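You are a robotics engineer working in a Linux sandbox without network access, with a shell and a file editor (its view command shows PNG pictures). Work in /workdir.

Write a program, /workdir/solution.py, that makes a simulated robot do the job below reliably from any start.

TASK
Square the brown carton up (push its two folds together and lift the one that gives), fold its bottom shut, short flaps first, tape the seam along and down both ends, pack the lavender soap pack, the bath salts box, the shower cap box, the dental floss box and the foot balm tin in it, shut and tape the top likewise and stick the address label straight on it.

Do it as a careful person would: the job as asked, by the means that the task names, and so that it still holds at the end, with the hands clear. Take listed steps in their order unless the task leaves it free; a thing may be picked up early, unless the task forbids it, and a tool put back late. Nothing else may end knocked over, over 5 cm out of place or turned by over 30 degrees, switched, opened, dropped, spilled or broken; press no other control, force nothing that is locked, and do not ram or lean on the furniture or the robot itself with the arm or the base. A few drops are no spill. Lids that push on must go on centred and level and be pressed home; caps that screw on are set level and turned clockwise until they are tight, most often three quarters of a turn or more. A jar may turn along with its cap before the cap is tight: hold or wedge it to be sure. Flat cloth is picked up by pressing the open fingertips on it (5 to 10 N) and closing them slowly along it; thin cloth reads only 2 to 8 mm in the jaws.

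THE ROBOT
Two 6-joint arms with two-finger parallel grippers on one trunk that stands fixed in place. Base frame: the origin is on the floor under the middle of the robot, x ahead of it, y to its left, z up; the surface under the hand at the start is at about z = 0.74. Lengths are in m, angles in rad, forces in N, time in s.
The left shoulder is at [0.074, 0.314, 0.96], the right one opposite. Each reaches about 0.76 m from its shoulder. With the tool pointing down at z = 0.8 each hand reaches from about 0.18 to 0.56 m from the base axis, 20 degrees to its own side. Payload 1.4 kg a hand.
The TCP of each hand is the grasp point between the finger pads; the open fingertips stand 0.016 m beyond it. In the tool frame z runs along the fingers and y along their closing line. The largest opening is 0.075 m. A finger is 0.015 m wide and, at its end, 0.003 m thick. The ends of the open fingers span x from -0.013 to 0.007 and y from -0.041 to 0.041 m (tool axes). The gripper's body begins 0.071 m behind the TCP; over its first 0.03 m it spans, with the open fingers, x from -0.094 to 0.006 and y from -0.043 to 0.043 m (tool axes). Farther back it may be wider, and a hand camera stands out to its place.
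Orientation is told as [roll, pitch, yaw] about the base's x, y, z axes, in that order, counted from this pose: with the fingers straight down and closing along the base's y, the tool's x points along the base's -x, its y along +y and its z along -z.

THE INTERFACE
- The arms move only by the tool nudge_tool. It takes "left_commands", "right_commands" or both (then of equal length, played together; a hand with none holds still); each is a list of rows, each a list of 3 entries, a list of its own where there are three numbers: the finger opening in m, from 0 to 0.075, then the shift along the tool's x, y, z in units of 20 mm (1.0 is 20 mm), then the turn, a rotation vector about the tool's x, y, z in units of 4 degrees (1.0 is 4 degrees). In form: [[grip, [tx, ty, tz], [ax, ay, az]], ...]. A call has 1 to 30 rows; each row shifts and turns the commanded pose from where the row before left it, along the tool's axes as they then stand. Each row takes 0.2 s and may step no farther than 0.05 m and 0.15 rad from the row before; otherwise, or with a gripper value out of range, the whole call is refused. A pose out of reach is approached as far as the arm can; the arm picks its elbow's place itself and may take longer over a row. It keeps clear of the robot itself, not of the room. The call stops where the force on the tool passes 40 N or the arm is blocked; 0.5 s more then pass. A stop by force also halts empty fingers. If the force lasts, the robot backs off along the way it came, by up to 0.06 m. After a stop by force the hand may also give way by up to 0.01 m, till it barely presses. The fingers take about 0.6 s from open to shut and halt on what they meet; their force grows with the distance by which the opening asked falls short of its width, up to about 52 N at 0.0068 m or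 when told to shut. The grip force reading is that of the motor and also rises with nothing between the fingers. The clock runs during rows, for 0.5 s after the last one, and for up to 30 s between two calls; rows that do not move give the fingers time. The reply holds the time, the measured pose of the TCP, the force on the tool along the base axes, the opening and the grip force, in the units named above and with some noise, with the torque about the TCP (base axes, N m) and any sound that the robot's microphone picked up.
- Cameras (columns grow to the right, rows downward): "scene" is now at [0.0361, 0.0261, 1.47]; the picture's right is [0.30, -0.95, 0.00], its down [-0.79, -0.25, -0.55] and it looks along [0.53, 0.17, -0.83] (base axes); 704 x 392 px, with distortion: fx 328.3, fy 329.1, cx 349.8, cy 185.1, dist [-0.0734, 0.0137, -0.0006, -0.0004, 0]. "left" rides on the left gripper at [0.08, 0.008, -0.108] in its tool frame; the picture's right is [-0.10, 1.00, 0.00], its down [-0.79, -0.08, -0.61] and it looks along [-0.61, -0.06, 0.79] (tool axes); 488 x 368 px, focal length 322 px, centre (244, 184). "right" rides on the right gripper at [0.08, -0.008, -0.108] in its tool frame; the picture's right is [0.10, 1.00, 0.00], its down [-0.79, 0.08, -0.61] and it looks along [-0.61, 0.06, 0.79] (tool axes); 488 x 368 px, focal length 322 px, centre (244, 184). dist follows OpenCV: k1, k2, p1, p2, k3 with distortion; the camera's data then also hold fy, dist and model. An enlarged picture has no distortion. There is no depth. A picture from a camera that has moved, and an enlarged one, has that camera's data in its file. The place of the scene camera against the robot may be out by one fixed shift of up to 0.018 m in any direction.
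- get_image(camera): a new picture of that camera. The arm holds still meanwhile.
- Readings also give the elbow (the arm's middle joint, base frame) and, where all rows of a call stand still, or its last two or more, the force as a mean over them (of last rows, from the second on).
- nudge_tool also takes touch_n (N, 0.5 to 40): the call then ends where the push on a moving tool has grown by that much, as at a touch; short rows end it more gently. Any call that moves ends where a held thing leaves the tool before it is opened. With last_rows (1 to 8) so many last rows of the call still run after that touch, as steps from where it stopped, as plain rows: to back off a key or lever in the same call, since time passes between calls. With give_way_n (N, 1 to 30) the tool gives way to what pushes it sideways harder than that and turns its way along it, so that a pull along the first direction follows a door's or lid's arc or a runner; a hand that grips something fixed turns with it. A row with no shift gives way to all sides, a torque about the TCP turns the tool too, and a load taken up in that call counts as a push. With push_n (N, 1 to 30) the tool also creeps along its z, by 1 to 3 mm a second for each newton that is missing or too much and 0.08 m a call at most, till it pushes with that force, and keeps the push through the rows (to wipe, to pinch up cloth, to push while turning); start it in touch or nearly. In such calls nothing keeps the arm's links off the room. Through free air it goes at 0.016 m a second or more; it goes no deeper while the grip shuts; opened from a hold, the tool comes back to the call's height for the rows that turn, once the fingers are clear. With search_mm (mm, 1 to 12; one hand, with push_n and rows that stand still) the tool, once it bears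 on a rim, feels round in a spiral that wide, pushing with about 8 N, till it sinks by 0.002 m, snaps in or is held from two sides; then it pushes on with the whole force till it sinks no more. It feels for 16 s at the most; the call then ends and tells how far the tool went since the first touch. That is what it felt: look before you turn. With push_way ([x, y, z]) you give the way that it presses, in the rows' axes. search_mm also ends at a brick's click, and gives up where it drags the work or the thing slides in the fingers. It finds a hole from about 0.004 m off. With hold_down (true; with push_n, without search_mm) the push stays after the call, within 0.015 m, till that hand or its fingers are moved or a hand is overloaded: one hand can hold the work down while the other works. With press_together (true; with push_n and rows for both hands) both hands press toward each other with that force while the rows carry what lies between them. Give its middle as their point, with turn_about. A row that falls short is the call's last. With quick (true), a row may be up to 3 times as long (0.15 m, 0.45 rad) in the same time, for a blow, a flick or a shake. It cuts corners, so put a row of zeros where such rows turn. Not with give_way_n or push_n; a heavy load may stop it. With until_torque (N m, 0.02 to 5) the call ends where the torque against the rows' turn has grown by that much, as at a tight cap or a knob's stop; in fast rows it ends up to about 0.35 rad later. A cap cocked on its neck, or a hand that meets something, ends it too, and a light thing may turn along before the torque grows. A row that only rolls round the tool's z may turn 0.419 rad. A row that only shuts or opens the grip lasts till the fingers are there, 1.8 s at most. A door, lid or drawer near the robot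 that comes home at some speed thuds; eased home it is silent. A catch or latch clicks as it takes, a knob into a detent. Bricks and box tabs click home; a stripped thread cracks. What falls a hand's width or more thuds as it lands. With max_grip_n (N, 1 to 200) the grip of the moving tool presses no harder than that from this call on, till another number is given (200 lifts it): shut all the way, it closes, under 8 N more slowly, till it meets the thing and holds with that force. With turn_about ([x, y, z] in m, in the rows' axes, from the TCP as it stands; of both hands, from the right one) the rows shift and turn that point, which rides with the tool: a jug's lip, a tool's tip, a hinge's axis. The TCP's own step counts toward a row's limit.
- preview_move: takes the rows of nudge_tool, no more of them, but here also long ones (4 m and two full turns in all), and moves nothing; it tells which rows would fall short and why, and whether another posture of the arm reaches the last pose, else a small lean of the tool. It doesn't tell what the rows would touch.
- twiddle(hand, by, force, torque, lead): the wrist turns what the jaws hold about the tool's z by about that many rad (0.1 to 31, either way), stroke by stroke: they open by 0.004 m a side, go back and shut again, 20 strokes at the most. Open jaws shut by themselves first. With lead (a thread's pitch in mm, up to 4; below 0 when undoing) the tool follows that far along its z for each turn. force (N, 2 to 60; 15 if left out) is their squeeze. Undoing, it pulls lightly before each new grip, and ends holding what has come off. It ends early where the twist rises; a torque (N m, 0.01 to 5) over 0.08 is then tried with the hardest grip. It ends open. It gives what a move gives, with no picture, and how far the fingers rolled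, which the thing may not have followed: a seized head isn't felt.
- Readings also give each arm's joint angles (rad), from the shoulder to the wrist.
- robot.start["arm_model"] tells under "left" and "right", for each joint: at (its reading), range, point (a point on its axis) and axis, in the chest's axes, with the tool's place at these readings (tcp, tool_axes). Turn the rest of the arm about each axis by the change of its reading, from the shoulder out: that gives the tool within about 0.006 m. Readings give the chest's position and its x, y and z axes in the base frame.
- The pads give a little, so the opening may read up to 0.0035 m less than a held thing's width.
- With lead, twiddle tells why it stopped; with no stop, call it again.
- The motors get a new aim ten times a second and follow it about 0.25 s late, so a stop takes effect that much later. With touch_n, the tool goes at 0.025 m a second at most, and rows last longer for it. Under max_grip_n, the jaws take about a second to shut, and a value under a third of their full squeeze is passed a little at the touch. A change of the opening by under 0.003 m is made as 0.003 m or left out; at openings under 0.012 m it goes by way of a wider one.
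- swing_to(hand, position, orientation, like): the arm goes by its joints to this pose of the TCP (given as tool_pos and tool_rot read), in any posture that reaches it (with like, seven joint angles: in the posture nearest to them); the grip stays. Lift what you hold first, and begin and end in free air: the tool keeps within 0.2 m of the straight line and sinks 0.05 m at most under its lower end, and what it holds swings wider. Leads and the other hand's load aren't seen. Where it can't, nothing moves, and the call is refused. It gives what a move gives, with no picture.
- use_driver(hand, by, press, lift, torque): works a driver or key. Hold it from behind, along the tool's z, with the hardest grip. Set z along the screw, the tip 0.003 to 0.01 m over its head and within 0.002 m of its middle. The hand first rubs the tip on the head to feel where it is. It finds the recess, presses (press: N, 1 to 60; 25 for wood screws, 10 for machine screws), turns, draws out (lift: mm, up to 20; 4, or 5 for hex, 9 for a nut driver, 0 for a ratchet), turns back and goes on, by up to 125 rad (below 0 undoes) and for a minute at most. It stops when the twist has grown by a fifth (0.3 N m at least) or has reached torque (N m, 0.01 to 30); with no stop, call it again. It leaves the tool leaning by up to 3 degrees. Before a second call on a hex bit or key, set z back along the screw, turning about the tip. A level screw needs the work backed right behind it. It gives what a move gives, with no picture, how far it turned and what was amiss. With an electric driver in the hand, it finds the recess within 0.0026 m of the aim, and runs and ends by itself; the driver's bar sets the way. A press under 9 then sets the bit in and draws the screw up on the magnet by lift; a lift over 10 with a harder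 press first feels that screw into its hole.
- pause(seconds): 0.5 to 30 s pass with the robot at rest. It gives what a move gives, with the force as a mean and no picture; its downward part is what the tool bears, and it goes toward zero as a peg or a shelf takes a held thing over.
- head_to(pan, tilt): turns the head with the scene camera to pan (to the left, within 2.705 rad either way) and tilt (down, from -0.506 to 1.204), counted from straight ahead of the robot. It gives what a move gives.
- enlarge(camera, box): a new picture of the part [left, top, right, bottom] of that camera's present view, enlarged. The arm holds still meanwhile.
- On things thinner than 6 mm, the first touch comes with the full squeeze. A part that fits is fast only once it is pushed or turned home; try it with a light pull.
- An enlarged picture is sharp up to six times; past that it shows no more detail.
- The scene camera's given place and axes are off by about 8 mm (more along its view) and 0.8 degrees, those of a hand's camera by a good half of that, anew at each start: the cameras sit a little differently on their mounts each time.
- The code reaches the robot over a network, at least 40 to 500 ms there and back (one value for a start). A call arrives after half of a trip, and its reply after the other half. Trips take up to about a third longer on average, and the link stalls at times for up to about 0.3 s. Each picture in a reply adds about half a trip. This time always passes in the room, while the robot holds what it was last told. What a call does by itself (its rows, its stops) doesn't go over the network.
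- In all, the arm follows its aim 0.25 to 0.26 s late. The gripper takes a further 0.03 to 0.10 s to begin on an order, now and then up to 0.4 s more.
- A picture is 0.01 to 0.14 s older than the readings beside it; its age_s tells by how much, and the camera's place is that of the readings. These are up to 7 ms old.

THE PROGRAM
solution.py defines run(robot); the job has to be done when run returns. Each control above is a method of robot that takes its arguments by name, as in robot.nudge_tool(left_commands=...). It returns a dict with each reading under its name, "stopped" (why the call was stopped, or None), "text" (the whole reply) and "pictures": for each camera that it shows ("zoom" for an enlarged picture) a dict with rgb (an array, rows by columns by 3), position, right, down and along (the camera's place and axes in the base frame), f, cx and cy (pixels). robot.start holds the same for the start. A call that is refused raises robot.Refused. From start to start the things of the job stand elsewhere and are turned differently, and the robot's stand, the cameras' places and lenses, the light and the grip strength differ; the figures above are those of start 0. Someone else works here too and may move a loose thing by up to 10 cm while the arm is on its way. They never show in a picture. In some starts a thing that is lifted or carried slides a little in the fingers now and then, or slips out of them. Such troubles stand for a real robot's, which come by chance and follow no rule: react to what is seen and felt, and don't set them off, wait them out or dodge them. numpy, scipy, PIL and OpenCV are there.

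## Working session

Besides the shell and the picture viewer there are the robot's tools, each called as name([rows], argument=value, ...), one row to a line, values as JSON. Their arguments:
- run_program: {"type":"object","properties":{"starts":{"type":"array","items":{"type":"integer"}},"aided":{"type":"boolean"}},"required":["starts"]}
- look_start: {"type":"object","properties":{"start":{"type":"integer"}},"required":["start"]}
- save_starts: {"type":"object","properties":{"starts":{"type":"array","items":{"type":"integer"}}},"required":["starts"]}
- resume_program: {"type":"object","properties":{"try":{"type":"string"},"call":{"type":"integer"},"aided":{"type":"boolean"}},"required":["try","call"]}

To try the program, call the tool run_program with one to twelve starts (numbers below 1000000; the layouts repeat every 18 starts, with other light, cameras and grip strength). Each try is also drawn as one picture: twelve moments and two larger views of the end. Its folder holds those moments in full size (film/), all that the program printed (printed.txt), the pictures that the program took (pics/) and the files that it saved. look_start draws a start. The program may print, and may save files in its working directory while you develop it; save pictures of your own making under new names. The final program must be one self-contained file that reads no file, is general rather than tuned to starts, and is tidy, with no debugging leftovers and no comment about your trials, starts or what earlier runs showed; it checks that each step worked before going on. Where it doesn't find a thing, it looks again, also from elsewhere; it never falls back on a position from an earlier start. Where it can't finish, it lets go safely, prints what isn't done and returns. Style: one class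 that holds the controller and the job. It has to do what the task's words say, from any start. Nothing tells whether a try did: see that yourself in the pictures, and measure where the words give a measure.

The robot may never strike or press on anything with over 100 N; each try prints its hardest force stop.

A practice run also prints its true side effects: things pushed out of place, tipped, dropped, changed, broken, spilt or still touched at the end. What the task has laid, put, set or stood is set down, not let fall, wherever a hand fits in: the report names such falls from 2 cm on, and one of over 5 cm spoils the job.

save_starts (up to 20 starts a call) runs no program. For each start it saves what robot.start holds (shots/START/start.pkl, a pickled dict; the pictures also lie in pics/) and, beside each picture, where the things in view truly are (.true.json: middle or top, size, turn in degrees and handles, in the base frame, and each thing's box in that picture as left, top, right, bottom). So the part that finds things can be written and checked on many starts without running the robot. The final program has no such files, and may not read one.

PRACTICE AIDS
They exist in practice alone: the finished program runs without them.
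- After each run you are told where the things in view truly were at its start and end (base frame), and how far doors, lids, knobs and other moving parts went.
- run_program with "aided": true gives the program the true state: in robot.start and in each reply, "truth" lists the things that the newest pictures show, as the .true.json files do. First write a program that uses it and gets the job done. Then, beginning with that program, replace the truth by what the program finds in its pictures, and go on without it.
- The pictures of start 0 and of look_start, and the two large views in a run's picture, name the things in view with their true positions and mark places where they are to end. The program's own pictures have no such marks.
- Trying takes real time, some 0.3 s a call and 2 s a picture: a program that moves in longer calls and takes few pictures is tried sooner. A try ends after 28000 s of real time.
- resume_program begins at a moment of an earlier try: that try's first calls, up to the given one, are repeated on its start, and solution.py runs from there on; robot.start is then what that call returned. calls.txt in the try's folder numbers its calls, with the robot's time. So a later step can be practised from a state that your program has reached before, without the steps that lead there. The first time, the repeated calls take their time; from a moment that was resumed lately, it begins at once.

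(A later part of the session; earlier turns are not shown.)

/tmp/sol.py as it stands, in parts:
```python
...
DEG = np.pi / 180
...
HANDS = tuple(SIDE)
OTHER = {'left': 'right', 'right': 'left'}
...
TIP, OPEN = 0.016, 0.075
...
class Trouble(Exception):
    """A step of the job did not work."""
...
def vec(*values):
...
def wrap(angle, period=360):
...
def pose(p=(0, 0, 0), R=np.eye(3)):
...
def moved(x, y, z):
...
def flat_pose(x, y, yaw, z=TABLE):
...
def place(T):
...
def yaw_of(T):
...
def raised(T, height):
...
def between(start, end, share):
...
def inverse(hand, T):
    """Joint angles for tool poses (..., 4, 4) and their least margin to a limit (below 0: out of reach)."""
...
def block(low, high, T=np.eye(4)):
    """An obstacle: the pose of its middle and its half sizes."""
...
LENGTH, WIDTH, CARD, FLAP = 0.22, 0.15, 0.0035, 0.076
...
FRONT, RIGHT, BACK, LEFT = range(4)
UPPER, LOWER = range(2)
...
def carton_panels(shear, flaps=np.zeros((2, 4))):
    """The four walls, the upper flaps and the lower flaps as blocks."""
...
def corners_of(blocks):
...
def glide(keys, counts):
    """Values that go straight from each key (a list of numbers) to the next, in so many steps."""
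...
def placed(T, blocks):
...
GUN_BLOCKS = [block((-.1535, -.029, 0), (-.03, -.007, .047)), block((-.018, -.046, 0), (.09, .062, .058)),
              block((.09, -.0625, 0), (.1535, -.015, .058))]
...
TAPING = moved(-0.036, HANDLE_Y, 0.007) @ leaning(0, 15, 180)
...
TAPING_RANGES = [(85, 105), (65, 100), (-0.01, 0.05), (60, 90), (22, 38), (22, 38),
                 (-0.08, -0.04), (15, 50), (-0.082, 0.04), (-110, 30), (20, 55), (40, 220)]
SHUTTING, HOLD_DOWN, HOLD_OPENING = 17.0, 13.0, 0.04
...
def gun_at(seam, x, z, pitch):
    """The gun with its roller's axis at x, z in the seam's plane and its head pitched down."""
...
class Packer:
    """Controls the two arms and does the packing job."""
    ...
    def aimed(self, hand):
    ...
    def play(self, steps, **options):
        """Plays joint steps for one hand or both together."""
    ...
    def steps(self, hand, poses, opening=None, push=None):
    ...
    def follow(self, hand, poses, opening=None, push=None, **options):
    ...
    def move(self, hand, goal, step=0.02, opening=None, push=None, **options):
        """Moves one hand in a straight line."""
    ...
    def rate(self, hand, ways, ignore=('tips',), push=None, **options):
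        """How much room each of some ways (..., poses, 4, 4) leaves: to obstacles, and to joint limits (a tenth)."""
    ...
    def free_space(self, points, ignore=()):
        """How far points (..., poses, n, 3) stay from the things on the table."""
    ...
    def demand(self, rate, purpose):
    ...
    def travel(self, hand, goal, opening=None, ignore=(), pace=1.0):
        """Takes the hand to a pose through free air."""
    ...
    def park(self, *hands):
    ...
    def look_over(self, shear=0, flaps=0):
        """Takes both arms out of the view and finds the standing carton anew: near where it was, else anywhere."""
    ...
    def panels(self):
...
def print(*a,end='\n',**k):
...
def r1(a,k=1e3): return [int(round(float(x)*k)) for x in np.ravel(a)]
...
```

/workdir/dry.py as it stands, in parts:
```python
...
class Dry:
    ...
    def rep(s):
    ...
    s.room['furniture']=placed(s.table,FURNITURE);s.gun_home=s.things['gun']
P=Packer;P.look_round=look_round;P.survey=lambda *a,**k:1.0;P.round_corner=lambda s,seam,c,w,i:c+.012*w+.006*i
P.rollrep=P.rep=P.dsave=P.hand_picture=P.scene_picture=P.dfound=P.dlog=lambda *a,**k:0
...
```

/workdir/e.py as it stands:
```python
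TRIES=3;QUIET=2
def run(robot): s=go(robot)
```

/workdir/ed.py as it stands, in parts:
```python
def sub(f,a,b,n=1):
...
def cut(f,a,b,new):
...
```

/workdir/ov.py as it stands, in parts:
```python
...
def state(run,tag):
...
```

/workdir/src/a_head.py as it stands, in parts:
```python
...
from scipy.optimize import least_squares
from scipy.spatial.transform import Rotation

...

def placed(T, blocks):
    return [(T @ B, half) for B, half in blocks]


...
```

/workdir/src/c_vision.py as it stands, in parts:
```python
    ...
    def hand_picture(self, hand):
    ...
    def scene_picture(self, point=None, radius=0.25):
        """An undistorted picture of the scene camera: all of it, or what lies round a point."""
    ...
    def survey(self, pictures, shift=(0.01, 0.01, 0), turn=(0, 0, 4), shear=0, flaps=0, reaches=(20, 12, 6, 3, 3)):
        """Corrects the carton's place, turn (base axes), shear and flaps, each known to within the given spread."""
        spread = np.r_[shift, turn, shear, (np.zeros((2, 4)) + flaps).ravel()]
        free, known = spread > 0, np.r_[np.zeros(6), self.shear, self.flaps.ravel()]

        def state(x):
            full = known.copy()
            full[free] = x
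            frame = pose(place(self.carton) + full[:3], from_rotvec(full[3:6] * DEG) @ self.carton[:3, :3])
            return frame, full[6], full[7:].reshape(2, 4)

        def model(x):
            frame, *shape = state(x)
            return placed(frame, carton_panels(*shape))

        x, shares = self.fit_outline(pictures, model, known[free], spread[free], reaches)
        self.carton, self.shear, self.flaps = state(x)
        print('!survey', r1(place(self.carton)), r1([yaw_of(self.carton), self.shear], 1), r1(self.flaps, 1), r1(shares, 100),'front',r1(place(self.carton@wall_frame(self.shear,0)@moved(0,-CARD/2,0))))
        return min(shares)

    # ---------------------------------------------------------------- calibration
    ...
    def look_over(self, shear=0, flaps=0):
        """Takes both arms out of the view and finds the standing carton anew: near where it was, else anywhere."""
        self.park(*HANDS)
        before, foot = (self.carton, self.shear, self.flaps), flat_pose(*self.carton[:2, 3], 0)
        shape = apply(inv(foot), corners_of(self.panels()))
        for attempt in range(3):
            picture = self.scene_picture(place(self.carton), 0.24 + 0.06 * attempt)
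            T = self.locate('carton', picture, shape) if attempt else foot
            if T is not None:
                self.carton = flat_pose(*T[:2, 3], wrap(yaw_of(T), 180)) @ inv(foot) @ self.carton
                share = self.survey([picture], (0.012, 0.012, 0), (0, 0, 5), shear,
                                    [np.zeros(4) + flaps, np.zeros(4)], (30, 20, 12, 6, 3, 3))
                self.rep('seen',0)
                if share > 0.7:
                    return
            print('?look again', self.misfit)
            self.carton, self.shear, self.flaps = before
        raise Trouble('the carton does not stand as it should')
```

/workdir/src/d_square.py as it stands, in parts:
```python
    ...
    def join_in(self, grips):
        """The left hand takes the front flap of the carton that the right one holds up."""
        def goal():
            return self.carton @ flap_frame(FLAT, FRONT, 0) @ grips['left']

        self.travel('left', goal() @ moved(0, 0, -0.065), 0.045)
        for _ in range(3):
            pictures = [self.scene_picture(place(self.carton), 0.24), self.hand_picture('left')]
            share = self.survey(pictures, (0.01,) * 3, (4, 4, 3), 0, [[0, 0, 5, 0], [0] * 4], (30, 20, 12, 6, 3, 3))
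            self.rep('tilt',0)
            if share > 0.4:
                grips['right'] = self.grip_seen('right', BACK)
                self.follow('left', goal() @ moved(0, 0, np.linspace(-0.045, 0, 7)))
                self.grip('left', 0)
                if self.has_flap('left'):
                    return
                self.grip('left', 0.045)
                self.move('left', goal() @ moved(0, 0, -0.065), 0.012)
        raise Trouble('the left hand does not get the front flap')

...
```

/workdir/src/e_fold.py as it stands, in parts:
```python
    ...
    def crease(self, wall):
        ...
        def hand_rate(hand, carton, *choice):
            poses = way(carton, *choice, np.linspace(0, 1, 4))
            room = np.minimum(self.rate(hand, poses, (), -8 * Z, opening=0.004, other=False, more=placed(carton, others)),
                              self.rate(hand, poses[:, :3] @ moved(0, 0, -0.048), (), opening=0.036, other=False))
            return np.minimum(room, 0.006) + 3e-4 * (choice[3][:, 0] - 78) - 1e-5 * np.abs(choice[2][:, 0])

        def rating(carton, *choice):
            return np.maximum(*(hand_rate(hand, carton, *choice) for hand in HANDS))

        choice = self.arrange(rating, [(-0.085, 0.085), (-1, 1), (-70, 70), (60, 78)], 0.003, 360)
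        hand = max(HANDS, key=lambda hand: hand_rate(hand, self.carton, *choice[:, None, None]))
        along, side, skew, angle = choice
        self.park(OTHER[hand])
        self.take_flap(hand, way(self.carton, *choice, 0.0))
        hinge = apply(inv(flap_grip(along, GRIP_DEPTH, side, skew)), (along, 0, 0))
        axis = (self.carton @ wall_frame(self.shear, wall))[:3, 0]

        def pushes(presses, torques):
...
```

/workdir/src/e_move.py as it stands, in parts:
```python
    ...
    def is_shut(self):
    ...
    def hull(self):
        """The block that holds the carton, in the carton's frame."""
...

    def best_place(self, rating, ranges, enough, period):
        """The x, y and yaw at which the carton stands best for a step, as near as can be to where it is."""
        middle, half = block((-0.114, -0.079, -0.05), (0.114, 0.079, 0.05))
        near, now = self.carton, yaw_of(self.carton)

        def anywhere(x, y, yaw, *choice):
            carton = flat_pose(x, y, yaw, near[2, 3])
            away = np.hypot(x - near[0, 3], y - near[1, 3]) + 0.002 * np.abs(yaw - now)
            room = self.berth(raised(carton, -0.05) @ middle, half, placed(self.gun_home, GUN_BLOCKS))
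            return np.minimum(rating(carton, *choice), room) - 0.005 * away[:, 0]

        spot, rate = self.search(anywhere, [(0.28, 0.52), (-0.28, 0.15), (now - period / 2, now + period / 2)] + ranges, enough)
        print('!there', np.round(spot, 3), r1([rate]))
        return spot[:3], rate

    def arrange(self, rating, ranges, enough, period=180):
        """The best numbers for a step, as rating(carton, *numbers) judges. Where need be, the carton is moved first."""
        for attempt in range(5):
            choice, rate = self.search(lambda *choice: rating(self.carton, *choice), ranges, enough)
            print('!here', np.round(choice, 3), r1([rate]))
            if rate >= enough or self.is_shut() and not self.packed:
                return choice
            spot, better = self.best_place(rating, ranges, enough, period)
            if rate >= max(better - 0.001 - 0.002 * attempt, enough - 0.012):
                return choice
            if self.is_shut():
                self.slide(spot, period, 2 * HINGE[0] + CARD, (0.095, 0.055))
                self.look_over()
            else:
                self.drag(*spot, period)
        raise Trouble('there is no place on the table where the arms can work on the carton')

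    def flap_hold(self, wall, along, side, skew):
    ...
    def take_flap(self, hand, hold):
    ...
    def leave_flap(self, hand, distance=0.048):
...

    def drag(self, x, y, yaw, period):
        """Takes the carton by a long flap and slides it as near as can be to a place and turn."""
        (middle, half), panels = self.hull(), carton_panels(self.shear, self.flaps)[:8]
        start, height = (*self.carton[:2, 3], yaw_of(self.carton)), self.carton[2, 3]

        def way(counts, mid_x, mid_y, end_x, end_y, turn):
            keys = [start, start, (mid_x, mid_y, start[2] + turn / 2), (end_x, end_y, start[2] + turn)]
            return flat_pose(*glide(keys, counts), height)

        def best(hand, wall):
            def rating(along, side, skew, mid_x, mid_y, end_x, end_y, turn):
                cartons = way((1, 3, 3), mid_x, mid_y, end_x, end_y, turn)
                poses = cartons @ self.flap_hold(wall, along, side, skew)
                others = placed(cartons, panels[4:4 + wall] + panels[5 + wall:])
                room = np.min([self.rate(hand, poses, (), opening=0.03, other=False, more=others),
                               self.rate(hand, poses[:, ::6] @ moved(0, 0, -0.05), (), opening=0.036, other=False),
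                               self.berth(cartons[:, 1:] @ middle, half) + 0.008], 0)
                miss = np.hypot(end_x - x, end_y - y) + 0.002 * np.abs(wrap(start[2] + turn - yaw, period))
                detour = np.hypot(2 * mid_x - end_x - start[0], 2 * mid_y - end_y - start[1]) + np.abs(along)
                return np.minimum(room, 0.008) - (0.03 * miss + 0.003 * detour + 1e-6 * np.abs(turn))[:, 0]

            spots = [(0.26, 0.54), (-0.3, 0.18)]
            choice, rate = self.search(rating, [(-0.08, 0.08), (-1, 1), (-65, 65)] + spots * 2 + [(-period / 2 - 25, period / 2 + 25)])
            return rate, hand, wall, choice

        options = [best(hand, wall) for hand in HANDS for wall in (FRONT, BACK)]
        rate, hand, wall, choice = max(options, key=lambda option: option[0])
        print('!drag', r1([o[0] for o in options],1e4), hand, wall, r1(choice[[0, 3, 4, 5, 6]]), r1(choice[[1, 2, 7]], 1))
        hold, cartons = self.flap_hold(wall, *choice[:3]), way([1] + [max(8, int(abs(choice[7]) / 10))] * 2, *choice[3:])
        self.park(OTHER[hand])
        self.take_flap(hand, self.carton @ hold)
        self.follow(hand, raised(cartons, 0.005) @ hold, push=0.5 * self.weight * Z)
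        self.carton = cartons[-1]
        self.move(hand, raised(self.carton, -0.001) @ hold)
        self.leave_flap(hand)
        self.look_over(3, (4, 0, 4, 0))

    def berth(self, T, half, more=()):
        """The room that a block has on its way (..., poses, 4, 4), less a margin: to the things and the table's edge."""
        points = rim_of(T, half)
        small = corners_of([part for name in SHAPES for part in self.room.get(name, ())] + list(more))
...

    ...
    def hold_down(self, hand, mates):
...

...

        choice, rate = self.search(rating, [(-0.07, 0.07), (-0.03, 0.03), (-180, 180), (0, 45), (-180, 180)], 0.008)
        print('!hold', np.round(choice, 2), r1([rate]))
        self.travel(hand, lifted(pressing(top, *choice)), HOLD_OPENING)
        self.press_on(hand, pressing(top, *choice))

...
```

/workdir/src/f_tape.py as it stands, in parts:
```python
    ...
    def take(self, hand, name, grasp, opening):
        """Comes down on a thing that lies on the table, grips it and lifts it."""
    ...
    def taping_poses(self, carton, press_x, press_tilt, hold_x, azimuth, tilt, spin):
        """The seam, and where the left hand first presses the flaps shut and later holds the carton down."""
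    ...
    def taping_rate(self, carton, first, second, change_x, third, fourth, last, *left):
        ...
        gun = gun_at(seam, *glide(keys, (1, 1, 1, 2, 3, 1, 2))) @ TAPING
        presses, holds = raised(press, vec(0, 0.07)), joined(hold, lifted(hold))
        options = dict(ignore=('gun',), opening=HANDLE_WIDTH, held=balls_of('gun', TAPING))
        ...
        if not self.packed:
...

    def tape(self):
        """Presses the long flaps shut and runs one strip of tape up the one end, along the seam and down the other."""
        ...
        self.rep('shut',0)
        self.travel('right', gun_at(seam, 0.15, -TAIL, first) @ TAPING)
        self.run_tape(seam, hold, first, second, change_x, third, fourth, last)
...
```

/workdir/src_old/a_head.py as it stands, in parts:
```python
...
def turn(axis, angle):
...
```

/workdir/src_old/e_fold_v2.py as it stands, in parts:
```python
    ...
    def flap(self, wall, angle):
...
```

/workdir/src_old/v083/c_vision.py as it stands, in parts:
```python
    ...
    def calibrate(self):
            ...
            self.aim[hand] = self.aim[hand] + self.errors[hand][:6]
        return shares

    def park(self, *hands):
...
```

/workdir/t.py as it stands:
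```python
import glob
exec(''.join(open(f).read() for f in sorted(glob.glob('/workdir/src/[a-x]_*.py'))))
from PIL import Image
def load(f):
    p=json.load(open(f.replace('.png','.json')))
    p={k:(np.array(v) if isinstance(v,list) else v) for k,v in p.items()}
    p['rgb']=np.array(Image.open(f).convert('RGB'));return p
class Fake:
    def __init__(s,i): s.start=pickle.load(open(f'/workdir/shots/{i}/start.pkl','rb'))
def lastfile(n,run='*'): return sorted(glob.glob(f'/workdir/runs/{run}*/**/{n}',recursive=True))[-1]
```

View /workdir/v/a.png

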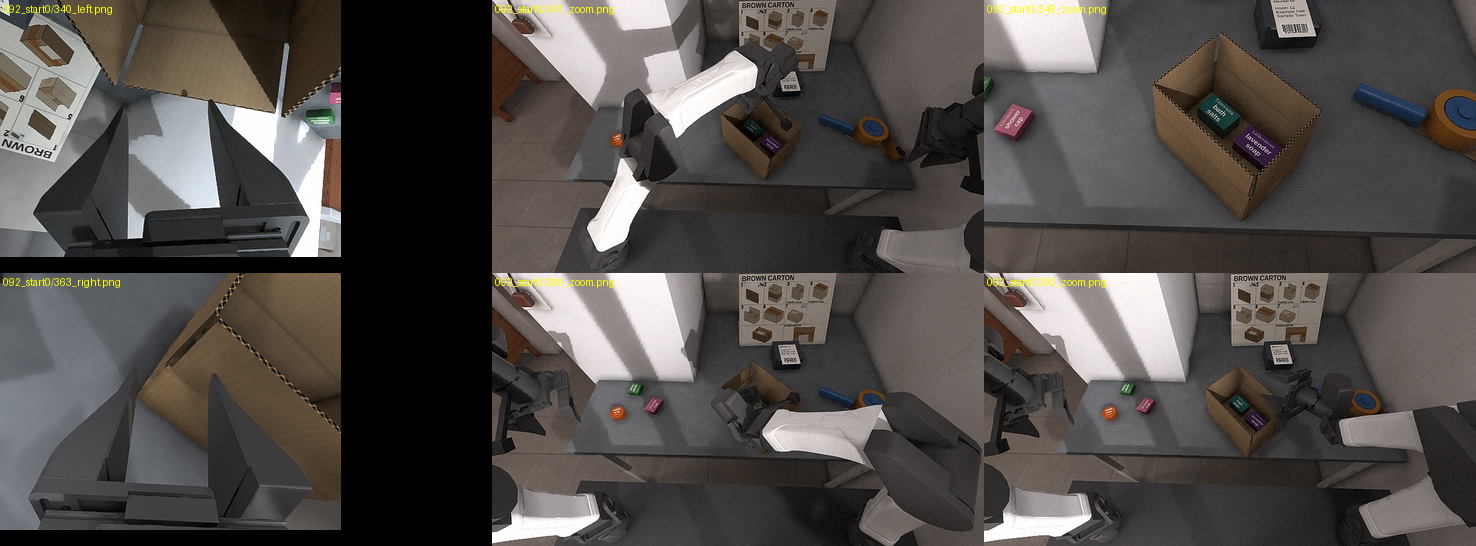

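```bash
cd /workdir && python3 mont.py v/a.png 4 0.7 runs/096_start5/pics/{237_zoom,247_zoom,248_left}.png runs/096_start0/pics/{264_zoom,274_zoom,275_left,343_zoom,344_left}.png
```

```text
(no output)
```

View /workdir/v/a.png

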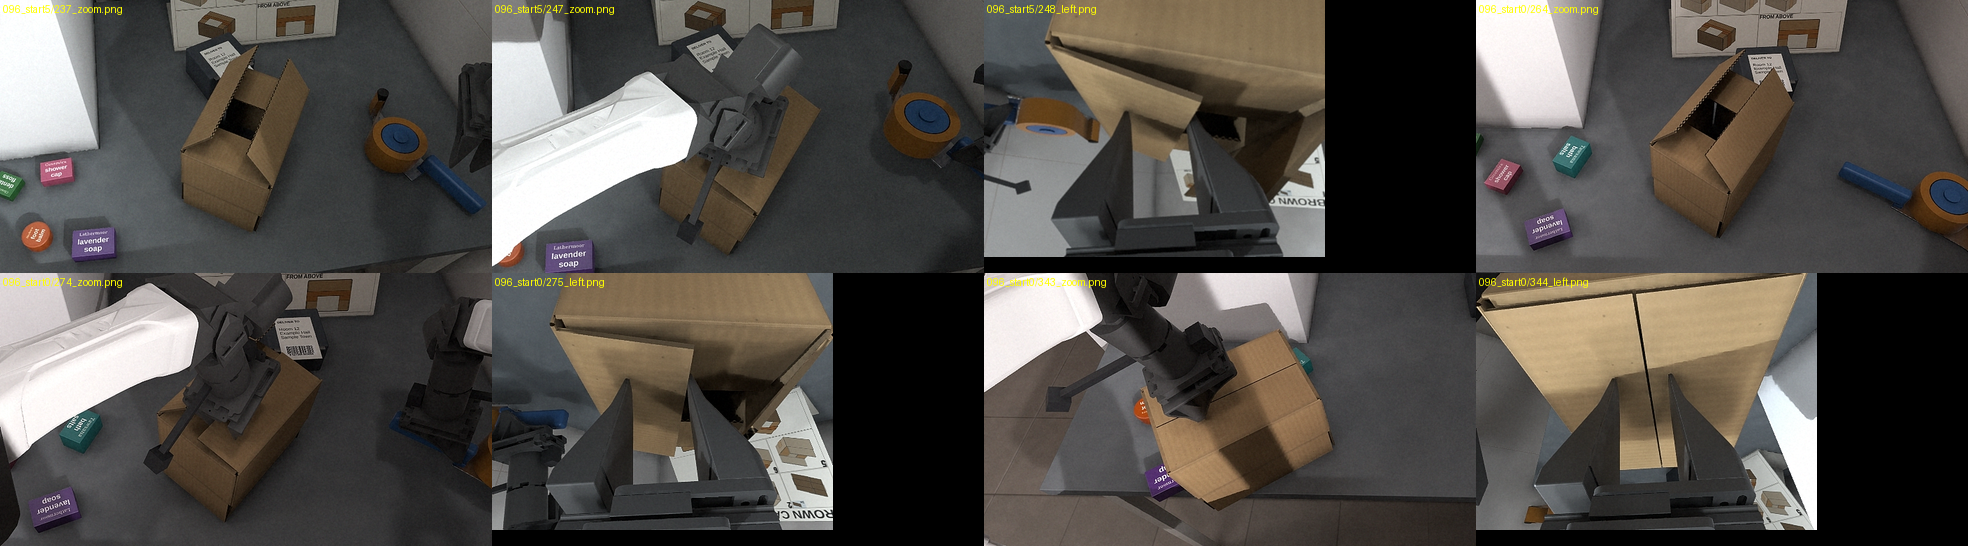

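```bash
cd /workdir && cat ed.py && cat > /tmp/p1.py <<'EOF'
import sys; sys.path.insert(0,'/workdir')
from ed import *
cut('e_move.py','    def drag(self','    def berth(','''    def drag(self, x, y, yaw, period):
        """Takes the carton by a long flap and slides it as near as can be to a place and turn."""
        (middle, half), panels = self.hull(), carton_panels(self.shear, self.flaps)[:8]
        start, height = vec(*self.carton[:2, 3], yaw_of(self.carton)), self.carton[2, 3]
        grips = vec(*np.meshgrid(np.linspace(-0.08, 0.08, 9), (-1, 1), np.linspace(-65, 65, 14))).reshape(-1, 3)

        def way(counts, mid, end):
            return flat_pose(*glide([np.moveaxis(key[..., None], -2, 0) for key in (start, start, mid, end)], counts), height)

        def rates(hand, wall, grips, cartons):
            poses = cartons @ self.flap_hold(wall, *grips.T[..., None])
            room, others = inverse(hand, poses)[1].min(-1) / 10, placed(cartons, panels[4:4 + wall] + panels[5 + wall:])
            near = room > -0.002
            if near.any():
                room[near] = np.minimum(self.rate(hand, poses[near], (), opening=0.03, other=False, more=others),
                                        self.rate(hand, poses[near, -1:] @ moved(0, 0, -0.05), (), opening=0.036, other=False))
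            return np.minimum(room, 0.008) - 0.003 * np.abs(grips[:, 0])

        options = [(hand, wall, rates(hand, wall, grips, self.carton[None])) for hand in HANDS for wall in (FRONT, BACK)]
        turns = wrap(yaw - start[2], period) + period * self.random.choice((-1, 0, 0, 1), 1500)
        shares, strays, bows = self.random.uniform(-0.4, 1, (3, len(turns), 1)).clip(0)
        ends = vec(x, y, start[2] + turns * (1 - shares[:, 0])) + strays * self.random.normal(0, (0.06, 0.1, 10), (len(turns), 3))
        mids = (start + ends) / 2 + bows * self.random.normal(0, (0.05, 0.06, 0), ends.shape)
        costs = (0.03 * np.hypot(*(ends[:, :2] - (x, y)).T) + 6e-5 * np.abs(wrap(ends[:, 2] - yaw, period))
                 + 0.003 * np.linalg.norm(2 * mids - start - ends, axis=1) + 1e-6 * np.abs(ends[:, 2] - start[2]))
        ways, best = way((0, 3, 3), mids, ends), (-np.inf,)
        berths = np.minimum(self.berth(ways @ middle, half), 0) + 0.008
        for k in np.argsort(costs - berths):
            for hand, wall, firsts in options:
                usable = np.minimum(firsts, berths[k]) - costs[k] > max(best[0], -0.03)
                if usable.any():
                    room = np.minimum(rates(hand, wall, grips[usable], ways[k]), firsts[usable]).clip(None, berths[k])
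                    best = max(best, (room.max() - costs[k], hand, wall, k, *grips[usable][room.argmax()]))
        self.demand(best[0] + 0.01, 'move the carton')
        rate, hand, wall, k, *grip = best
        print('!drag', r1([rate, rate + costs[k]], 1e4), hand, wall, np.round(grip, 2), r1(ends[k, :2]), r1([ends[k, 2] - start[2], wrap(ends[k, 2] - yaw, period)], 1))
        hold, cartons = self.flap_hold(wall, *grip), way([1] + [max(8, int(abs(ends[k, 2] - start[2]) / 10))] * 2, mids[k], ends[k])
        self.park(OTHER[hand])
        self.take_flap(hand, self.carton @ hold)
        self.follow(hand, raised(cartons, 0.005) @ hold, push=0.5 * self.weight * Z)
        self.carton = cartons[-1]
        self.move(hand, raised(self.carton, -0.001) @ hold)
        self.leave_flap(hand)
        self.look_over(3, (4, 0, 4, 0))

''')
EOF
python3 /tmp/p1.py; cat sq.py | head -40
```

```text
def sub(f,a,b,n=1):
    f='/workdir/src/'+f;s=open(f).read();assert s.count(a)>=1,(f,a);open(f,'w').write(s.replace(a,b) if n==0 else s.replace(a,b,n))
def cut(f,a,b,new):
    f='/workdir/src/'+f;s=open(f).read();i=s.index(a);j=s.index(b,i) if b else len(s);open(f,'w').write(s[:i]+new+s[j:])
import os;os.environ['OMP_NUM_THREADS']='1'
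from s10 import *
def cma(rating,ranges,rng,gens=120,lam=48,x0=None,sigma=.25):
    low,high=np.array(ranges,float).T;n=len(low)
    if x0 is None:
        t=rng.random((384,n));x0=t[np.concatenate([rating(*(low+p*(high-low)).T[...,None]) for p in (t[:192],t[192:])]).argmax()]
    m=x0.copy();mu=lam//2;w=np.log(mu+.5)-np.log(np.arange(1,mu+1));w/=w.sum();me=1/(w@w)
    cs=(me+2)/(n+me+5);cm=min(.5,3*(me-2+1/me)/((n+2)**2+me));C=np.eye(n);ps=np.zeros(n);best=(None,-9)
    for g in range(gens):
        e,B=np.linalg.eigh(C);A=B*np.sqrt(e)@B.T;z=rng.normal(size=(lam,n));x=m+sigma*z@A;xc=np.clip(x,0,1)
        r=rating(*(low+xc*(high-low)).T[...,None])
        if r.max()>best[1]: best=(low+xc[r.argmax()]*(high-low),r.max())
        o=np.argsort(-(r-r.std()*3*((x-xc)**2).sum(1)/sigma**2/n))[:mu];y=z[o]@A;m=m+sigma*w@y
        ps=(1-cs)*ps+np.sqrt(cs*(2-cs)*me)*(w@z[o]);C=(1-cm)*C+cm*(y.T*w)@y;sigma*=np.exp(cs/(1+cs)*(np.linalg.norm(ps)/np.sqrt(n)-1))
    return best
def problem(s,free=False):
    def layout(along,side,skew,lean,la,ls,lk,x,y,yaw,tilt,gap,turn,more,splay,x2,y2,back):
        tool,depth=s.scoop(along,side,skew,lean)
        grips={'right':flap_grip(along,depth,-side,skew),'left':flap_grip(la,.026,ls,lk)}
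        l=yaw+turn+more
        return tool,grips,[[*place(s.carton)[:2],yaw_of(s.carton),0,0,FLAT,0,lean-90],[x,y,yaw,tilt,0,FLAT,0,-gap],[(2*x+x2)/3,(2*y+y2)/3,yaw+turn,90,.015,50,-splay,-splay],[x2,y2,l,90,.015,OVERBEND,-splay,-splay],[x2,y2,l+back,90,.01,90,-splay,-splay]]
    def parts(*choice):
        tool,grips,keys=layout(*choice);values=glide(keys,(3,2,2,1));carton,poses=s.holds(values,grips)
        flaps=placed(carton,carton_panels(values[5],[[values[6],0,values[7],0],[0]*4])[4:8]);shared=[(T[:,2:],h) for T,h in flaps]
        R,L=poses['right'],poses['left'];right=inverse('right',R[:,2:])[0];away=moved(0,0,-.05)
        return np.array([s.rate('right',tool(.05,.009,vec(0,.045)),opening=.05,other=False),
            s.rate('right',R,(),opening=0,other=False,more=flaps[:2]+flaps[3:]),
            s.rate('left',L[:,2:],(),opening=0,other=right,more=shared[1:]),
            s.rate('left',L[:,2:3]@away,(),opening=.045,more=[(T[:,:1],h) for T,h in shared[1:]],other=right[:,:1]),
            np.minimum(inverse('left',L[:,-1]@away)[1],inverse('right',R[:,-1]@away)[1])/10,
            s.free_space(carton_points(carton,values[5]))-.01, s.on_table(carton_points(carton[:,-1:],90.)).min((-1,-2))-.005])
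    y=s.carton[1,3]
    return parts,[(-.085,-.02),(-1,1),(-30,30),(max(20,57+s.flaps[0,BACK]),60),(.045,.09),(-1,1),(-25,25),(.3,.5),(y-.12,y+.12),(-150,-40),(40,80),(35,60),(-70,20),(-110,0),(0,20),(.32,.52),(-.2,.1),(-30,60)]
def setup(i):
    s=Packer(Fake(i));s.table=flat_pose(*vec(*CORNER[i])/1e3,-45*(i==6));s.room['furniture']=placed(s.table,FURNITURE);T={}
    for j in(i,i+18):
        for c in('scene','left','right'): T={**truth(j,c),**T}
    for n in [*SHAPES,'carton']:
        F=tpose(n,T)
        s.put(n,F if F is not None else s.table@{'label':moved(.12,-.37,0),'gun':moved(-.08,-.6,0),'carton':moved(-.1,-.25,0)@spun(Z,-90)}.get(n,moved(-.1,.3,0)))
```

```bash
cd /workdir && cat pv.py | head -12 && ./mk.sh e.py && cat > m7.py <<'EOF'
import os;os.environ['OMP_NUM_THREADS']='1'
from ov import *
import time,sys
for n in ('park','take_flap','follow','move','leave_flap','look_over'): setattr(Packer,n,lambda *a,**k:0)
Packer.drag.__globals__['QUIET']=0
rng=np.random.default_rng(1)
for run,tag,goals in (('096_start0','s5',[(.496,-.093,-122,360),(.478,-.09,-34,180),(.45,-.1,97,360)]),('096_start5','s6',[(.436,-.192,144,180),(.45,-.1,-122,360)]),('096_start5','s3',[(.45,0,95,180),(.45,-.1,20,360)])):
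    for g in goals:
        s=state(run,tag);print(run,tag,r1(s.carton[:2,3]),round(yaw_of(s.carton)),'->',g)
        for k in range(4):
            t=time.time();s.drag(*g);print('   t',round(time.time()-t,1))
            if np.hypot(*(s.carton[:2,3]-g[:2]))<.015 and abs(wrap(yaw_of(s.carton)-g[2],g[3]))<6: break
EOF
python3 m7.py
```

```text
from t import *
def truth(i,cam='scene'):
    t=json.load(open(glob.glob(f'/workdir/shots/{i}/pics/*{cam}.true.json')[0]))
    if isinstance(t,dict): t=[v for v in t.values() if isinstance(v,list)][0]
    return {x['name']:x for x in t}
def first(i):
    s=Packer(Fake(i));raw=dict(s.state['pictures']['scene'])
    K=np.array([[raw['f'],0,raw['cx']-.5],[0,raw['fy'],raw['cy']-.5],[0,0,1]]);N=K.copy();N[1,1]=raw['f']
    raw['rgb']=cv2.undistort(raw['rgb'],K,np.array(raw['dist']),None,N)
    return s,s.prepare(raw,None)
def sheet(tiles,cols,f='/workdir/v/a.png'):
    h=max(t.shape[0] for t in tiles);w=max(t.shape[1] for t in tiles)
096_start0 s5 [448, -143] -83 -> (0.496, -0.093, -122, 360)
!drag [60, 80] left 0 [ 0. -1. 65.] [496, -93] [-6, 33]
   t 0.5
!drag [61, 80] left 0 [ 0. -1. 65.] [496, -93] [-1, 32]
   t 0.3
!drag [57, 80] left 0 [ 0. -1. 65.] [496, -93] [0, 32]
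   t 0.4
!drag [57, 80] left 0 [ 0. -1. 65.] [495, -95] [4, 36]
   t 0.5
096_start0 s5 [448, -143] -83 -> (0.478, -0.09, -34, 180)
!drag [80, 80] left 0 [ 0. -1. 55.] [478, -90] [49, 0]
   t 0.1
096_start0 s5 [448, -143] -83 -> (0.45, -0.1, 97, 360)
!drag [43, 80] left 0 [ 0. -1. 55.] [450, -97] [123, -57]
   t 0.4
!drag [79, 80] left 0 [ 0.  1. 15.] [450, -100] [57, 0]
   t 0.1
096_start5 s6 [458, -80] 56 -> (0.436, -0.192, 144, 180)
!drag [77, 78] right 2 [ 0.08  1.   65.  ] [436, -192] [-92, 0]
   t 0.2
096_start5 s6 [458, -80] 56 -> (0.45, -0.1, -122, 360)
!drag [23, 78] right 2 [ 0.08  1.   65.  ] [450, -101] [-89, 88]
   t 1.2
!drag [60, 78] left 2 [ 0.08  1.   65.  ] [450, -100] [-61, 28]
   t 0.9
!drag [77, 78] right 2 [-0.08 -1.   55.  ] [450, -100] [-28, 0]
   t 0.3
096_start5 s3 [406, -140] 137 -> (0.45, 0, 95, 180)
!drag [59, 80] left 2 [ 0. -1. 55.] [454, -58] [-38, 5]
   t 0.1
!drag [63, 80] left 2 [ 0. -1.  5.] [444, -55] [-3, 1]
   t 0.1
!drag [60, 80] left 2 [ 0. -1.  5.] [445, -62] [-1, 1]
   t 0.1
!drag [60, 80] left 2 [ 0. -1.  5.] [483, -52] [1, 2]
   t 0.1
096_start5 s3 [406, -140] 137 -> (0.45, -0.1, 20, 360)
!drag [61, 79] left 2 [ 0.04 -1.   55.  ] [450, -100] [-89, 28]
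   t 0.8
!drag [80, 80] left 2 [  0.  -1. -25.] [450, -100] [-28, 0]
   t 0.1
```

```bash
cd /workdir && cat > /tmp/p1.py <<'EOF'
import sys; sys.path.insert(0,'/workdir')
from ed import *
sub('a_head.py','from scipy.spatial','from scipy.sparse.csgraph import dijkstra\nfrom scipy.spatial')
sub('a_head.py','''def placed(T, blocks):''','''# The grips by which the carton can be dragged: a hand, a long wall, and the place, side and skew on its flap.
DRAGGERS = [(hand, wall) for hand in HANDS for wall in (FRONT, BACK)]
DRAG_GRIPS = vec(*np.meshgrid(np.linspace(-0.08, 0.08, 7), (-1, 1), np.linspace(-65, 65, 11))).reshape(-1, 3)


def placed(T, blocks):''')
cut('e_move.py','    def drag(self','    def berth(','''    def dragging_rates(self, cartons, tried=True):
        """The room that each of the grips for dragging has on a way of the carton, as far as they are to be tried."""
        (middle, half), panels = self.hull(), carton_panels(self.shear, self.flaps)[:8]
        rates = np.where(np.broadcast_to(tried, (len(DRAGGERS), len(DRAG_GRIPS))), 0.0, -1)
        for (hand, wall), row in zip(DRAGGERS, rates):
            poses, some = cartons @ self.flap_hold(wall, *DRAG_GRIPS.T[..., None]), row == 0
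            row[some] = np.minimum(inverse(hand, poses[some])[1].min(-1), 0)
            if (some := row == 0).any():
                others = placed(cartons, panels[4:4 + wall] + panels[5 + wall:])
                row[some] = np.minimum(self.rate(hand, poses[some], (), opening=0.03, other=False, more=others),
                                       self.rate(hand, poses[some, -1:] @ moved(0, 0, -0.05), (), opening=0.036, other=False))
        return np.minimum(rates, 0.008) - 0.003 * np.abs(DRAG_GRIPS[:, 0])

    def plan_dragging(self, x, y, yaw, period):
        """The first leg and its grip, on the shortest way over some random stops to near a place and turn."""
        (middle, half), height = self.hull(), self.carton[2, 3]
        goals = vec(x, y, yaw + period * np.arange(60)) + np.linspace(0, (0.03, 0.04, 12), 60) * self.random.normal(size=(60, 3))
        stops = np.vstack([goals, self.random.uniform((0.3, -0.28, 0), (0.54, 0.15, 360), (900, 3))])
        stops = stops[self.berth(flat_pose(*stops.T[..., None], height) @ middle, half) > -0.004][:260]
        stops = np.vstack([(*self.carton[:2, 3], yaw_of(self.carton)), stops])
        rates = np.array([self.dragging_rates(flat_pose(*stop, height)[None]) for stop in stops], np.float32)
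        rooms = np.array([np.minimum(one, rates).max((1, 2)) for one in rates])
        legs, grips = wrap(stops - stops[:, None]), {}
        misses = np.hypot(*(stops[:, :2] - (x, y)).T) + 0.002 * np.abs(wrap(stops[:, 2] - yaw, period))

        def way(a, b, count):
            return flat_pose(*(stops[a] + np.linspace(0, legs[a, b], count)).T, height)

        for _ in range(400):
            costs = 1 + np.linalg.norm(legs * (2, 2, 0.002), axis=2) + 300 * np.maximum(0.006 - rooms, 0)
            totals, before = dijkstra(costs, indices=0, return_predecessors=True)
            path = [1 + (totals + 40 * misses)[1:].argmin()]
            while path[0]:
                path.insert(0, before[path[0]])
            unchecked = [leg for leg in zip(path, path[1:]) if leg not in grips]
            if not unchecked:
                break
            for a, b in unchecked:
                cartons, both = way(a, b, 8)[1:], np.minimum(rates[a], rates[b])
                grips[a, b] = np.minimum(self.dragging_rates(cartons, both > -0.006), both)
                rooms[a, b] = min(grips[a, b].max(), self.berth(cartons @ middle, half) + 0.008)
        self.demand(rooms[0, path[1]], 'move the carton')
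        dragger, grip = divmod(grips[0, path[1]].argmax(), len(DRAG_GRIPS))
        print('!drag', _, r1(rooms[path[:-1], path[1:]]), *DRAGGERS[dragger], np.round(DRAG_GRIPS[grip], 2), *[r1(stops[k] * (1, 1, .001)) for k in path[1:]], r1([misses[path[-1]]]))
        return way(0, path[1], max(14, int(abs(legs[0, path[1], 2]) / 5))), *DRAGGERS[dragger], DRAG_GRIPS[grip]

    def drag(self, *goal):
        """Takes the carton by a long flap and slides it toward a place and turn."""
        cartons, hand, wall, grip = self.plan_dragging(*goal)
        hold = self.flap_hold(wall, *grip)
        self.park(OTHER[hand])
        self.take_flap(hand, self.carton @ hold)
        self.follow(hand, raised(cartons, 0.005) @ hold, push=0.5 * self.weight * Z)
        self.carton = cartons[-1]
        self.move(hand, raised(self.carton, -0.001) @ hold)
        self.leave_flap(hand)
        self.look_over(3, (4, 0, 4, 0))

''')
EOF
python3 /tmp/p1.py; ./mk.sh e.py; python3 m7.py
```

```text
096_start0 s5 [448, -143] -83 -> (0.496, -0.093, -122, 360)
!drag 1 [8, 8] left 0 [ 0. -1. 65.] [443, -127, 265] [496, -93, -122] [0]
   t 2.6
!drag 1 [8] right 0 [-0.08  1.   65.  ] [496, -93, -122] [0]
   t 2.6
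096_start0 s5 [448, -143] -83 -> (0.478, -0.09, -34, 180)
!drag 1 [8] left 0 [ 0. -1. 65.] [478, -90, -34] [0]
   t 3.0
096_start0 s5 [448, -143] -83 -> (0.45, -0.1, 97, 360)
!drag 1 [8, 8] left 0 [ 0. -1. 65.] [444, -116, 3] [450, -100, 97] [0]
   t 3.2
!drag 1 [8] right 0 [ 0. -1. 39.] [450, -100, 97] [0]
   t 3.1
096_start5 s6 [458, -80] 56 -> (0.436, -0.192, 144, 180)
!drag 1 [8] right 2 [ 0.08  1.   65.  ] [436, -192, 324] [1]
   t 3.0
096_start5 s6 [458, -80] 56 -> (0.45, -0.1, -122, 360)
!drag 1 [6, 6] right 2 [ 0.08  1.   52.  ] [494, -86, 316] [450, -100, -122] [0]
   t 2.9
!drag 1 [6] right 2 [ 0. -1. 13.] [450, -100, -122] [0]
   t 2.9
096_start5 s3 [406, -140] 137 -> (0.45, 0, 95, 180)
!drag 1 [8] left 2 [ 0. -1. 65.] [483, -19, 114] [76]
   t 2.7
!drag 2 [8] left 2 [ 0. -1. 13.] [464, -70, 97] [77]
   t 2.7
!drag 1 [7] left 2 [ 0. -1. 13.] [442, -42, 4787] [67]
   t 2.6
!drag 1 [8] left 2 [ 0. -1. 13.] [468, -76, 95] [79]
   t 2.7
096_start5 s3 [406, -140] 137 -> (0.45, -0.1, 20, 360)
!drag 1 [8, 8] left 0 [ 0.  1. 52.] [442, -134, 109] [450, -100, 20] [0]
   t 2.6
!drag 1 [8] right 2 [-0.03  1.   39.  ] [450, -100, 20] [0]
   t 2.6
```

```bash
cd /workdir && cat > /tmp/p1.py <<'EOF'
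import sys; sys.path.insert(0,'/workdir')
from ed import *
sub('e_move.py','''    def best_place(self''','''    def standing_room(self, cartons, more=()):
        """The room that the standing carton and its upper flaps have at some poses."""
        middle, half = block((-0.114, -0.079, -0.126), (0.114, 0.079, 0.05))
        flaps = corners_of(placed(cartons, carton_panels(self.shear, self.flaps)[4:8]))
        return np.minimum(self.berth(cartons @ middle, half, more), self.free_space(flaps) - 0.01)

    def best_place(self''')
sub('e_move.py','''        middle, half = block((-0.114, -0.079, -0.05), (0.114, 0.079, 0.05))
        near, now''','''        near, now''')
sub('e_move.py','''            room = self.berth(raised(carton, -0.05) @ middle, half, placed(self.gun_home, GUN_BLOCKS))
''','''            room = self.standing_room(carton, placed(self.gun_home, GUN_BLOCKS))
''')
sub('e_move.py','''        (middle, half), panels = self.hull(), carton_panels(self.shear, self.flaps)[:8]
        rates = np.where''','''        panels = carton_panels(self.shear, self.flaps)[:8]
        rates = np.where''')
sub('e_move.py','''        (middle, half), height = self.hull(), self.carton[2, 3]
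        goals''','''        height = self.carton[2, 3]
        goals''')
sub('e_move.py','''stops[self.berth(flat_pose(*stops.T[..., None], height) @ middle, half) > -0.004][:260]''','''stops[self.standing_room(flat_pose(*stops.T[..., None], height)) > -0.004][:260]''')
sub('e_move.py','''self.berth(cartons @ middle, half) + 0.008)
        self.demand(rooms''','''self.standing_room(cartons) + 0.008)
        self.demand(rooms''')
sub('e_move.py','''if rate >= enough or self.is_shut() and not self.packed:''','''if rate >= (-0.006 if self.is_shut() and not self.packed else enough):''')
# survey gives all shares
sub('c_vision.py','''        return min(shares)
''','''        return shares
''')
sub('c_vision.py','''        """Corrects the carton's place, turn (base axes), shear and flaps, each known to within the given spread."""''','''        """Corrects the carton's place, turn (base axes), shear and flaps, each known to within the given spread.

        Gives for each picture the share of the carton's outline that it shows.
        """''')
sub('c_vision.py','''                share = self.survey([picture], (0.012, 0.012, 0), (0, 0, 5), shear,
                                    [np.zeros(4)''','''                share, = self.survey([picture], (0.012, 0.012, 0), (0, 0, 5), shear,
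                                     [np.zeros(4)''')
sub('d_square.py','''            share = self.survey(pictures, (0.01,)''','''            shares = self.survey(pictures, (0.01,)''')
sub('d_square.py','if share > 0.4:','if min(shares) > 0.4:')
cut('f_tape.py','    def tape(self)','''        self.travel('right', gun_at(seam, 0.15''','''    def press_shut(self, left):
        """Presses both long flaps down, each with one fingertip of the left hand, and keeps them so."""
        for _ in range(4):
            self.travel('left', raised(self.taping_poses(self.carton, *left)[1], 0.08), OPEN)
            self.survey([self.hand_picture('left')], (0.006, 0.006, 0), (0, 0, 2), 0, [[2, 0] * 2, [0] * 4], (30, 20, 12, 6))
            press, rest = self.taping_poses(self.carton, *left)[1], self.flaps[UPPER, ::2].copy()
            hover = pose(0.048 * Z - self.carton[:3, 1] * FLAP / 2 * np.diff(np.sin(rest * DEG))) @ press
            self.move('left', hover, 0.01)
            self.play({'left': [self.steps('left', [between(hover, press, k)], OPEN - 0.041 * k,
                                           -Z * min(SHUTTING, 2 + 26 * k))[0] for k in np.linspace(0, 1, 14)]})
            self.flaps[UPPER, ::2] = 90
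            share, = self.survey([self.scene_picture(place(self.carton), 0.22)], (0.008, 0.008, 0), (0, 0, 3))
            self.rep('shut',0);self.hand_picture('left')
            self.flaps[UPPER, ::2] = rest.clip(50)
            if share > 0.7 and self.state['left_grip_width'] < 0.0365:
                return
            print('?press', share)
            self.follow('left', raised(self.aimed('left'), np.linspace(0, 0.09, 12)))
            self.look_over(0, (8, 0, 8, 0))
        raise Trouble('the long flaps do not go down together')

    def tape(self):
        """Shuts the long flaps and runs one strip of tape up the one end, along the seam and down the other."""
        first, second, change_x, third, fourth, last, *left = self.arrange(self.taping_rate, TAPING_RANGES, 0.005)
        self.park('left')
        self.take('right', 'gun', TAPING, 0.06)
        self.press_shut(left)
        seam, _, hold = self.taping_poses(self.carton, *left)
''')
sub('f_tape.py',"presses, holds = raised(press, vec(0, 0.07))","presses, holds = raised(press, vec(0, 0.08))")
sub('e_fold.py','3e-4 * (choice[3][:, 0] - 78)','3e-4 * (choice[3][:, 0] - 80)')
sub('e_fold.py','(60, 78)], 0.003, 360)','(70, 82)], 0.003, 360)')
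sub('e_move.py','''        print('!hold', np.round(choice, 2), r1([rate]))
''','''        print('!hold', np.round(choice, 2), r1([rate]))
        self.demand(rate, 'hold the carton down')
''')
s=open('dry.py').read().replace("P.survey=lambda *a,**k:1.0","P.survey=lambda s,p,*a,**k:[1.0]*len(p)");open('dry.py','w').write(s)
EOF
python3 /tmp/p1.py; ./mk.sh e.py; ./dryall.sh 0 17; grep -h '^!here\|^!there\|^!drag\|^#\|^!hold' /tmp/dry/17.txt | cut -c1-170 | sed -n 1,40p
```

```text
0 calls 411 cpu 92 drags 7 gaps 1 
17 calls 441 cpu 126 drags 9 gaps 2 
# 0 finding the things t=0 cpu=0
# 1 laying the tape gun ready t=0 cpu=0
# 2 squaring the carton up t=0 cpu=0
# 3 folding the short flaps of the bottom t=0 cpu=7
!here [58.602 21.844 52.    32.   ] [-106]
!there [ 0.346 -0.109 80.439 56.227 21.444 52.894 19.913] [11]
!drag 1 [8] left 0 [ 0.  1. 52.] [346, -109, 80] [0]
!here [54.14  21.559 52.948 21.03 ] [12]
# 4 folding the front flap of the bottom t=0 cpu=14
!here [ -0.085   0.907 -49.856  75.152] [4]
# 5 folding the back flap of the bottom t=0 cpu=14
!here [  0.055  -0.659 -70.     70.   ] [-8]
!there [ 0.354 -0.117 96.114 -0.085 -0.802 70.    75.23 ] [4]
!drag 1 [8] left 0 [ 0.  1. 13.] [354, -117, 96] [0]
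!here [-0.085 -1.    70.    75.21 ] [4]
# 6 taping the bottom t=0 cpu=22
!here [90.131 92.119  0.046 86.51  26.052 22.089 -0.063 19.382 -0.082 15.117 55.    75.585] [-51]
!there [  0.413  -0.28  117.078  88.861  87.794   0.044  87.73   23.167  29.678  -0.074  48.413  -0.074 -46.16   54.676 166.6  ] [3]
!drag 1 [8] left 0 [ 0.08  1.   65.  ] [413, -280, 117] [0]
!here [ 91.147  70.154   0.043  70.949  32.63   35.511  -0.061  48.587  -0.075 -46.192  54.684 165.35 ] [5]
!there [  0.423  -0.119 153.181  97.133  91.881   0.047  75.169  35.759  38.     -0.067  39.619  -0.077 -63.002  48.008 134.437] [-1]
# 7 turning the carton over t=0 cpu=57
!hold [ -0.07   0.   -26.87  36.71 125.01] [13]
# 8 packing the lavender soap pack t=0 cpu=69
!here [0.635] [7]
# 9 packing the bath salts box t=0 cpu=70
!here [0.087] [7]
# 10 packing the shower cap box t=0 cpu=71
!here [0.05] [-75]
!there [   0.328   -0.155 -148.207    0.32 ] [8]
!drag 1 [8, 8] right 0 [ 0. -1.  0.] [322, -142, 287] [328, -155, -148] [0]
!here [0.763] [-27]
!there [   0.324   -0.155 -147.936    0.58 ] [9]
!drag 1 [8] right 0 [0. 1. 0.] [324, -155, -148] [0]
!here [0.146] [10]
# 11 packing the dental floss box t=0 cpu=81
!here [0.538] [10]
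# 12 packing the foot balm tin t=0 cpu=84
!here [0.616] [10]
# 13 folding the short flaps of the top t=0 cpu=85
```

```bash
cd /workdir && cat > /tmp/p1.py <<'EOF'
import sys; sys.path.insert(0,'/workdir')
from ed import *
sub('e_fold.py','''            room = np.minimum(self.rate(hand, poses, (), -8 * Z, opening=0.004, other=False, more=placed(carton, others)),''','''            near = placed(raised(carton, -0.004), others)
            room = np.minimum(self.rate(hand, poses, (), -8 * Z, opening=0.004, other=False, more=near),''')
EOF
python3 /tmp/p1.py; ./mk.sh e.py
```

```text
(no output)
```

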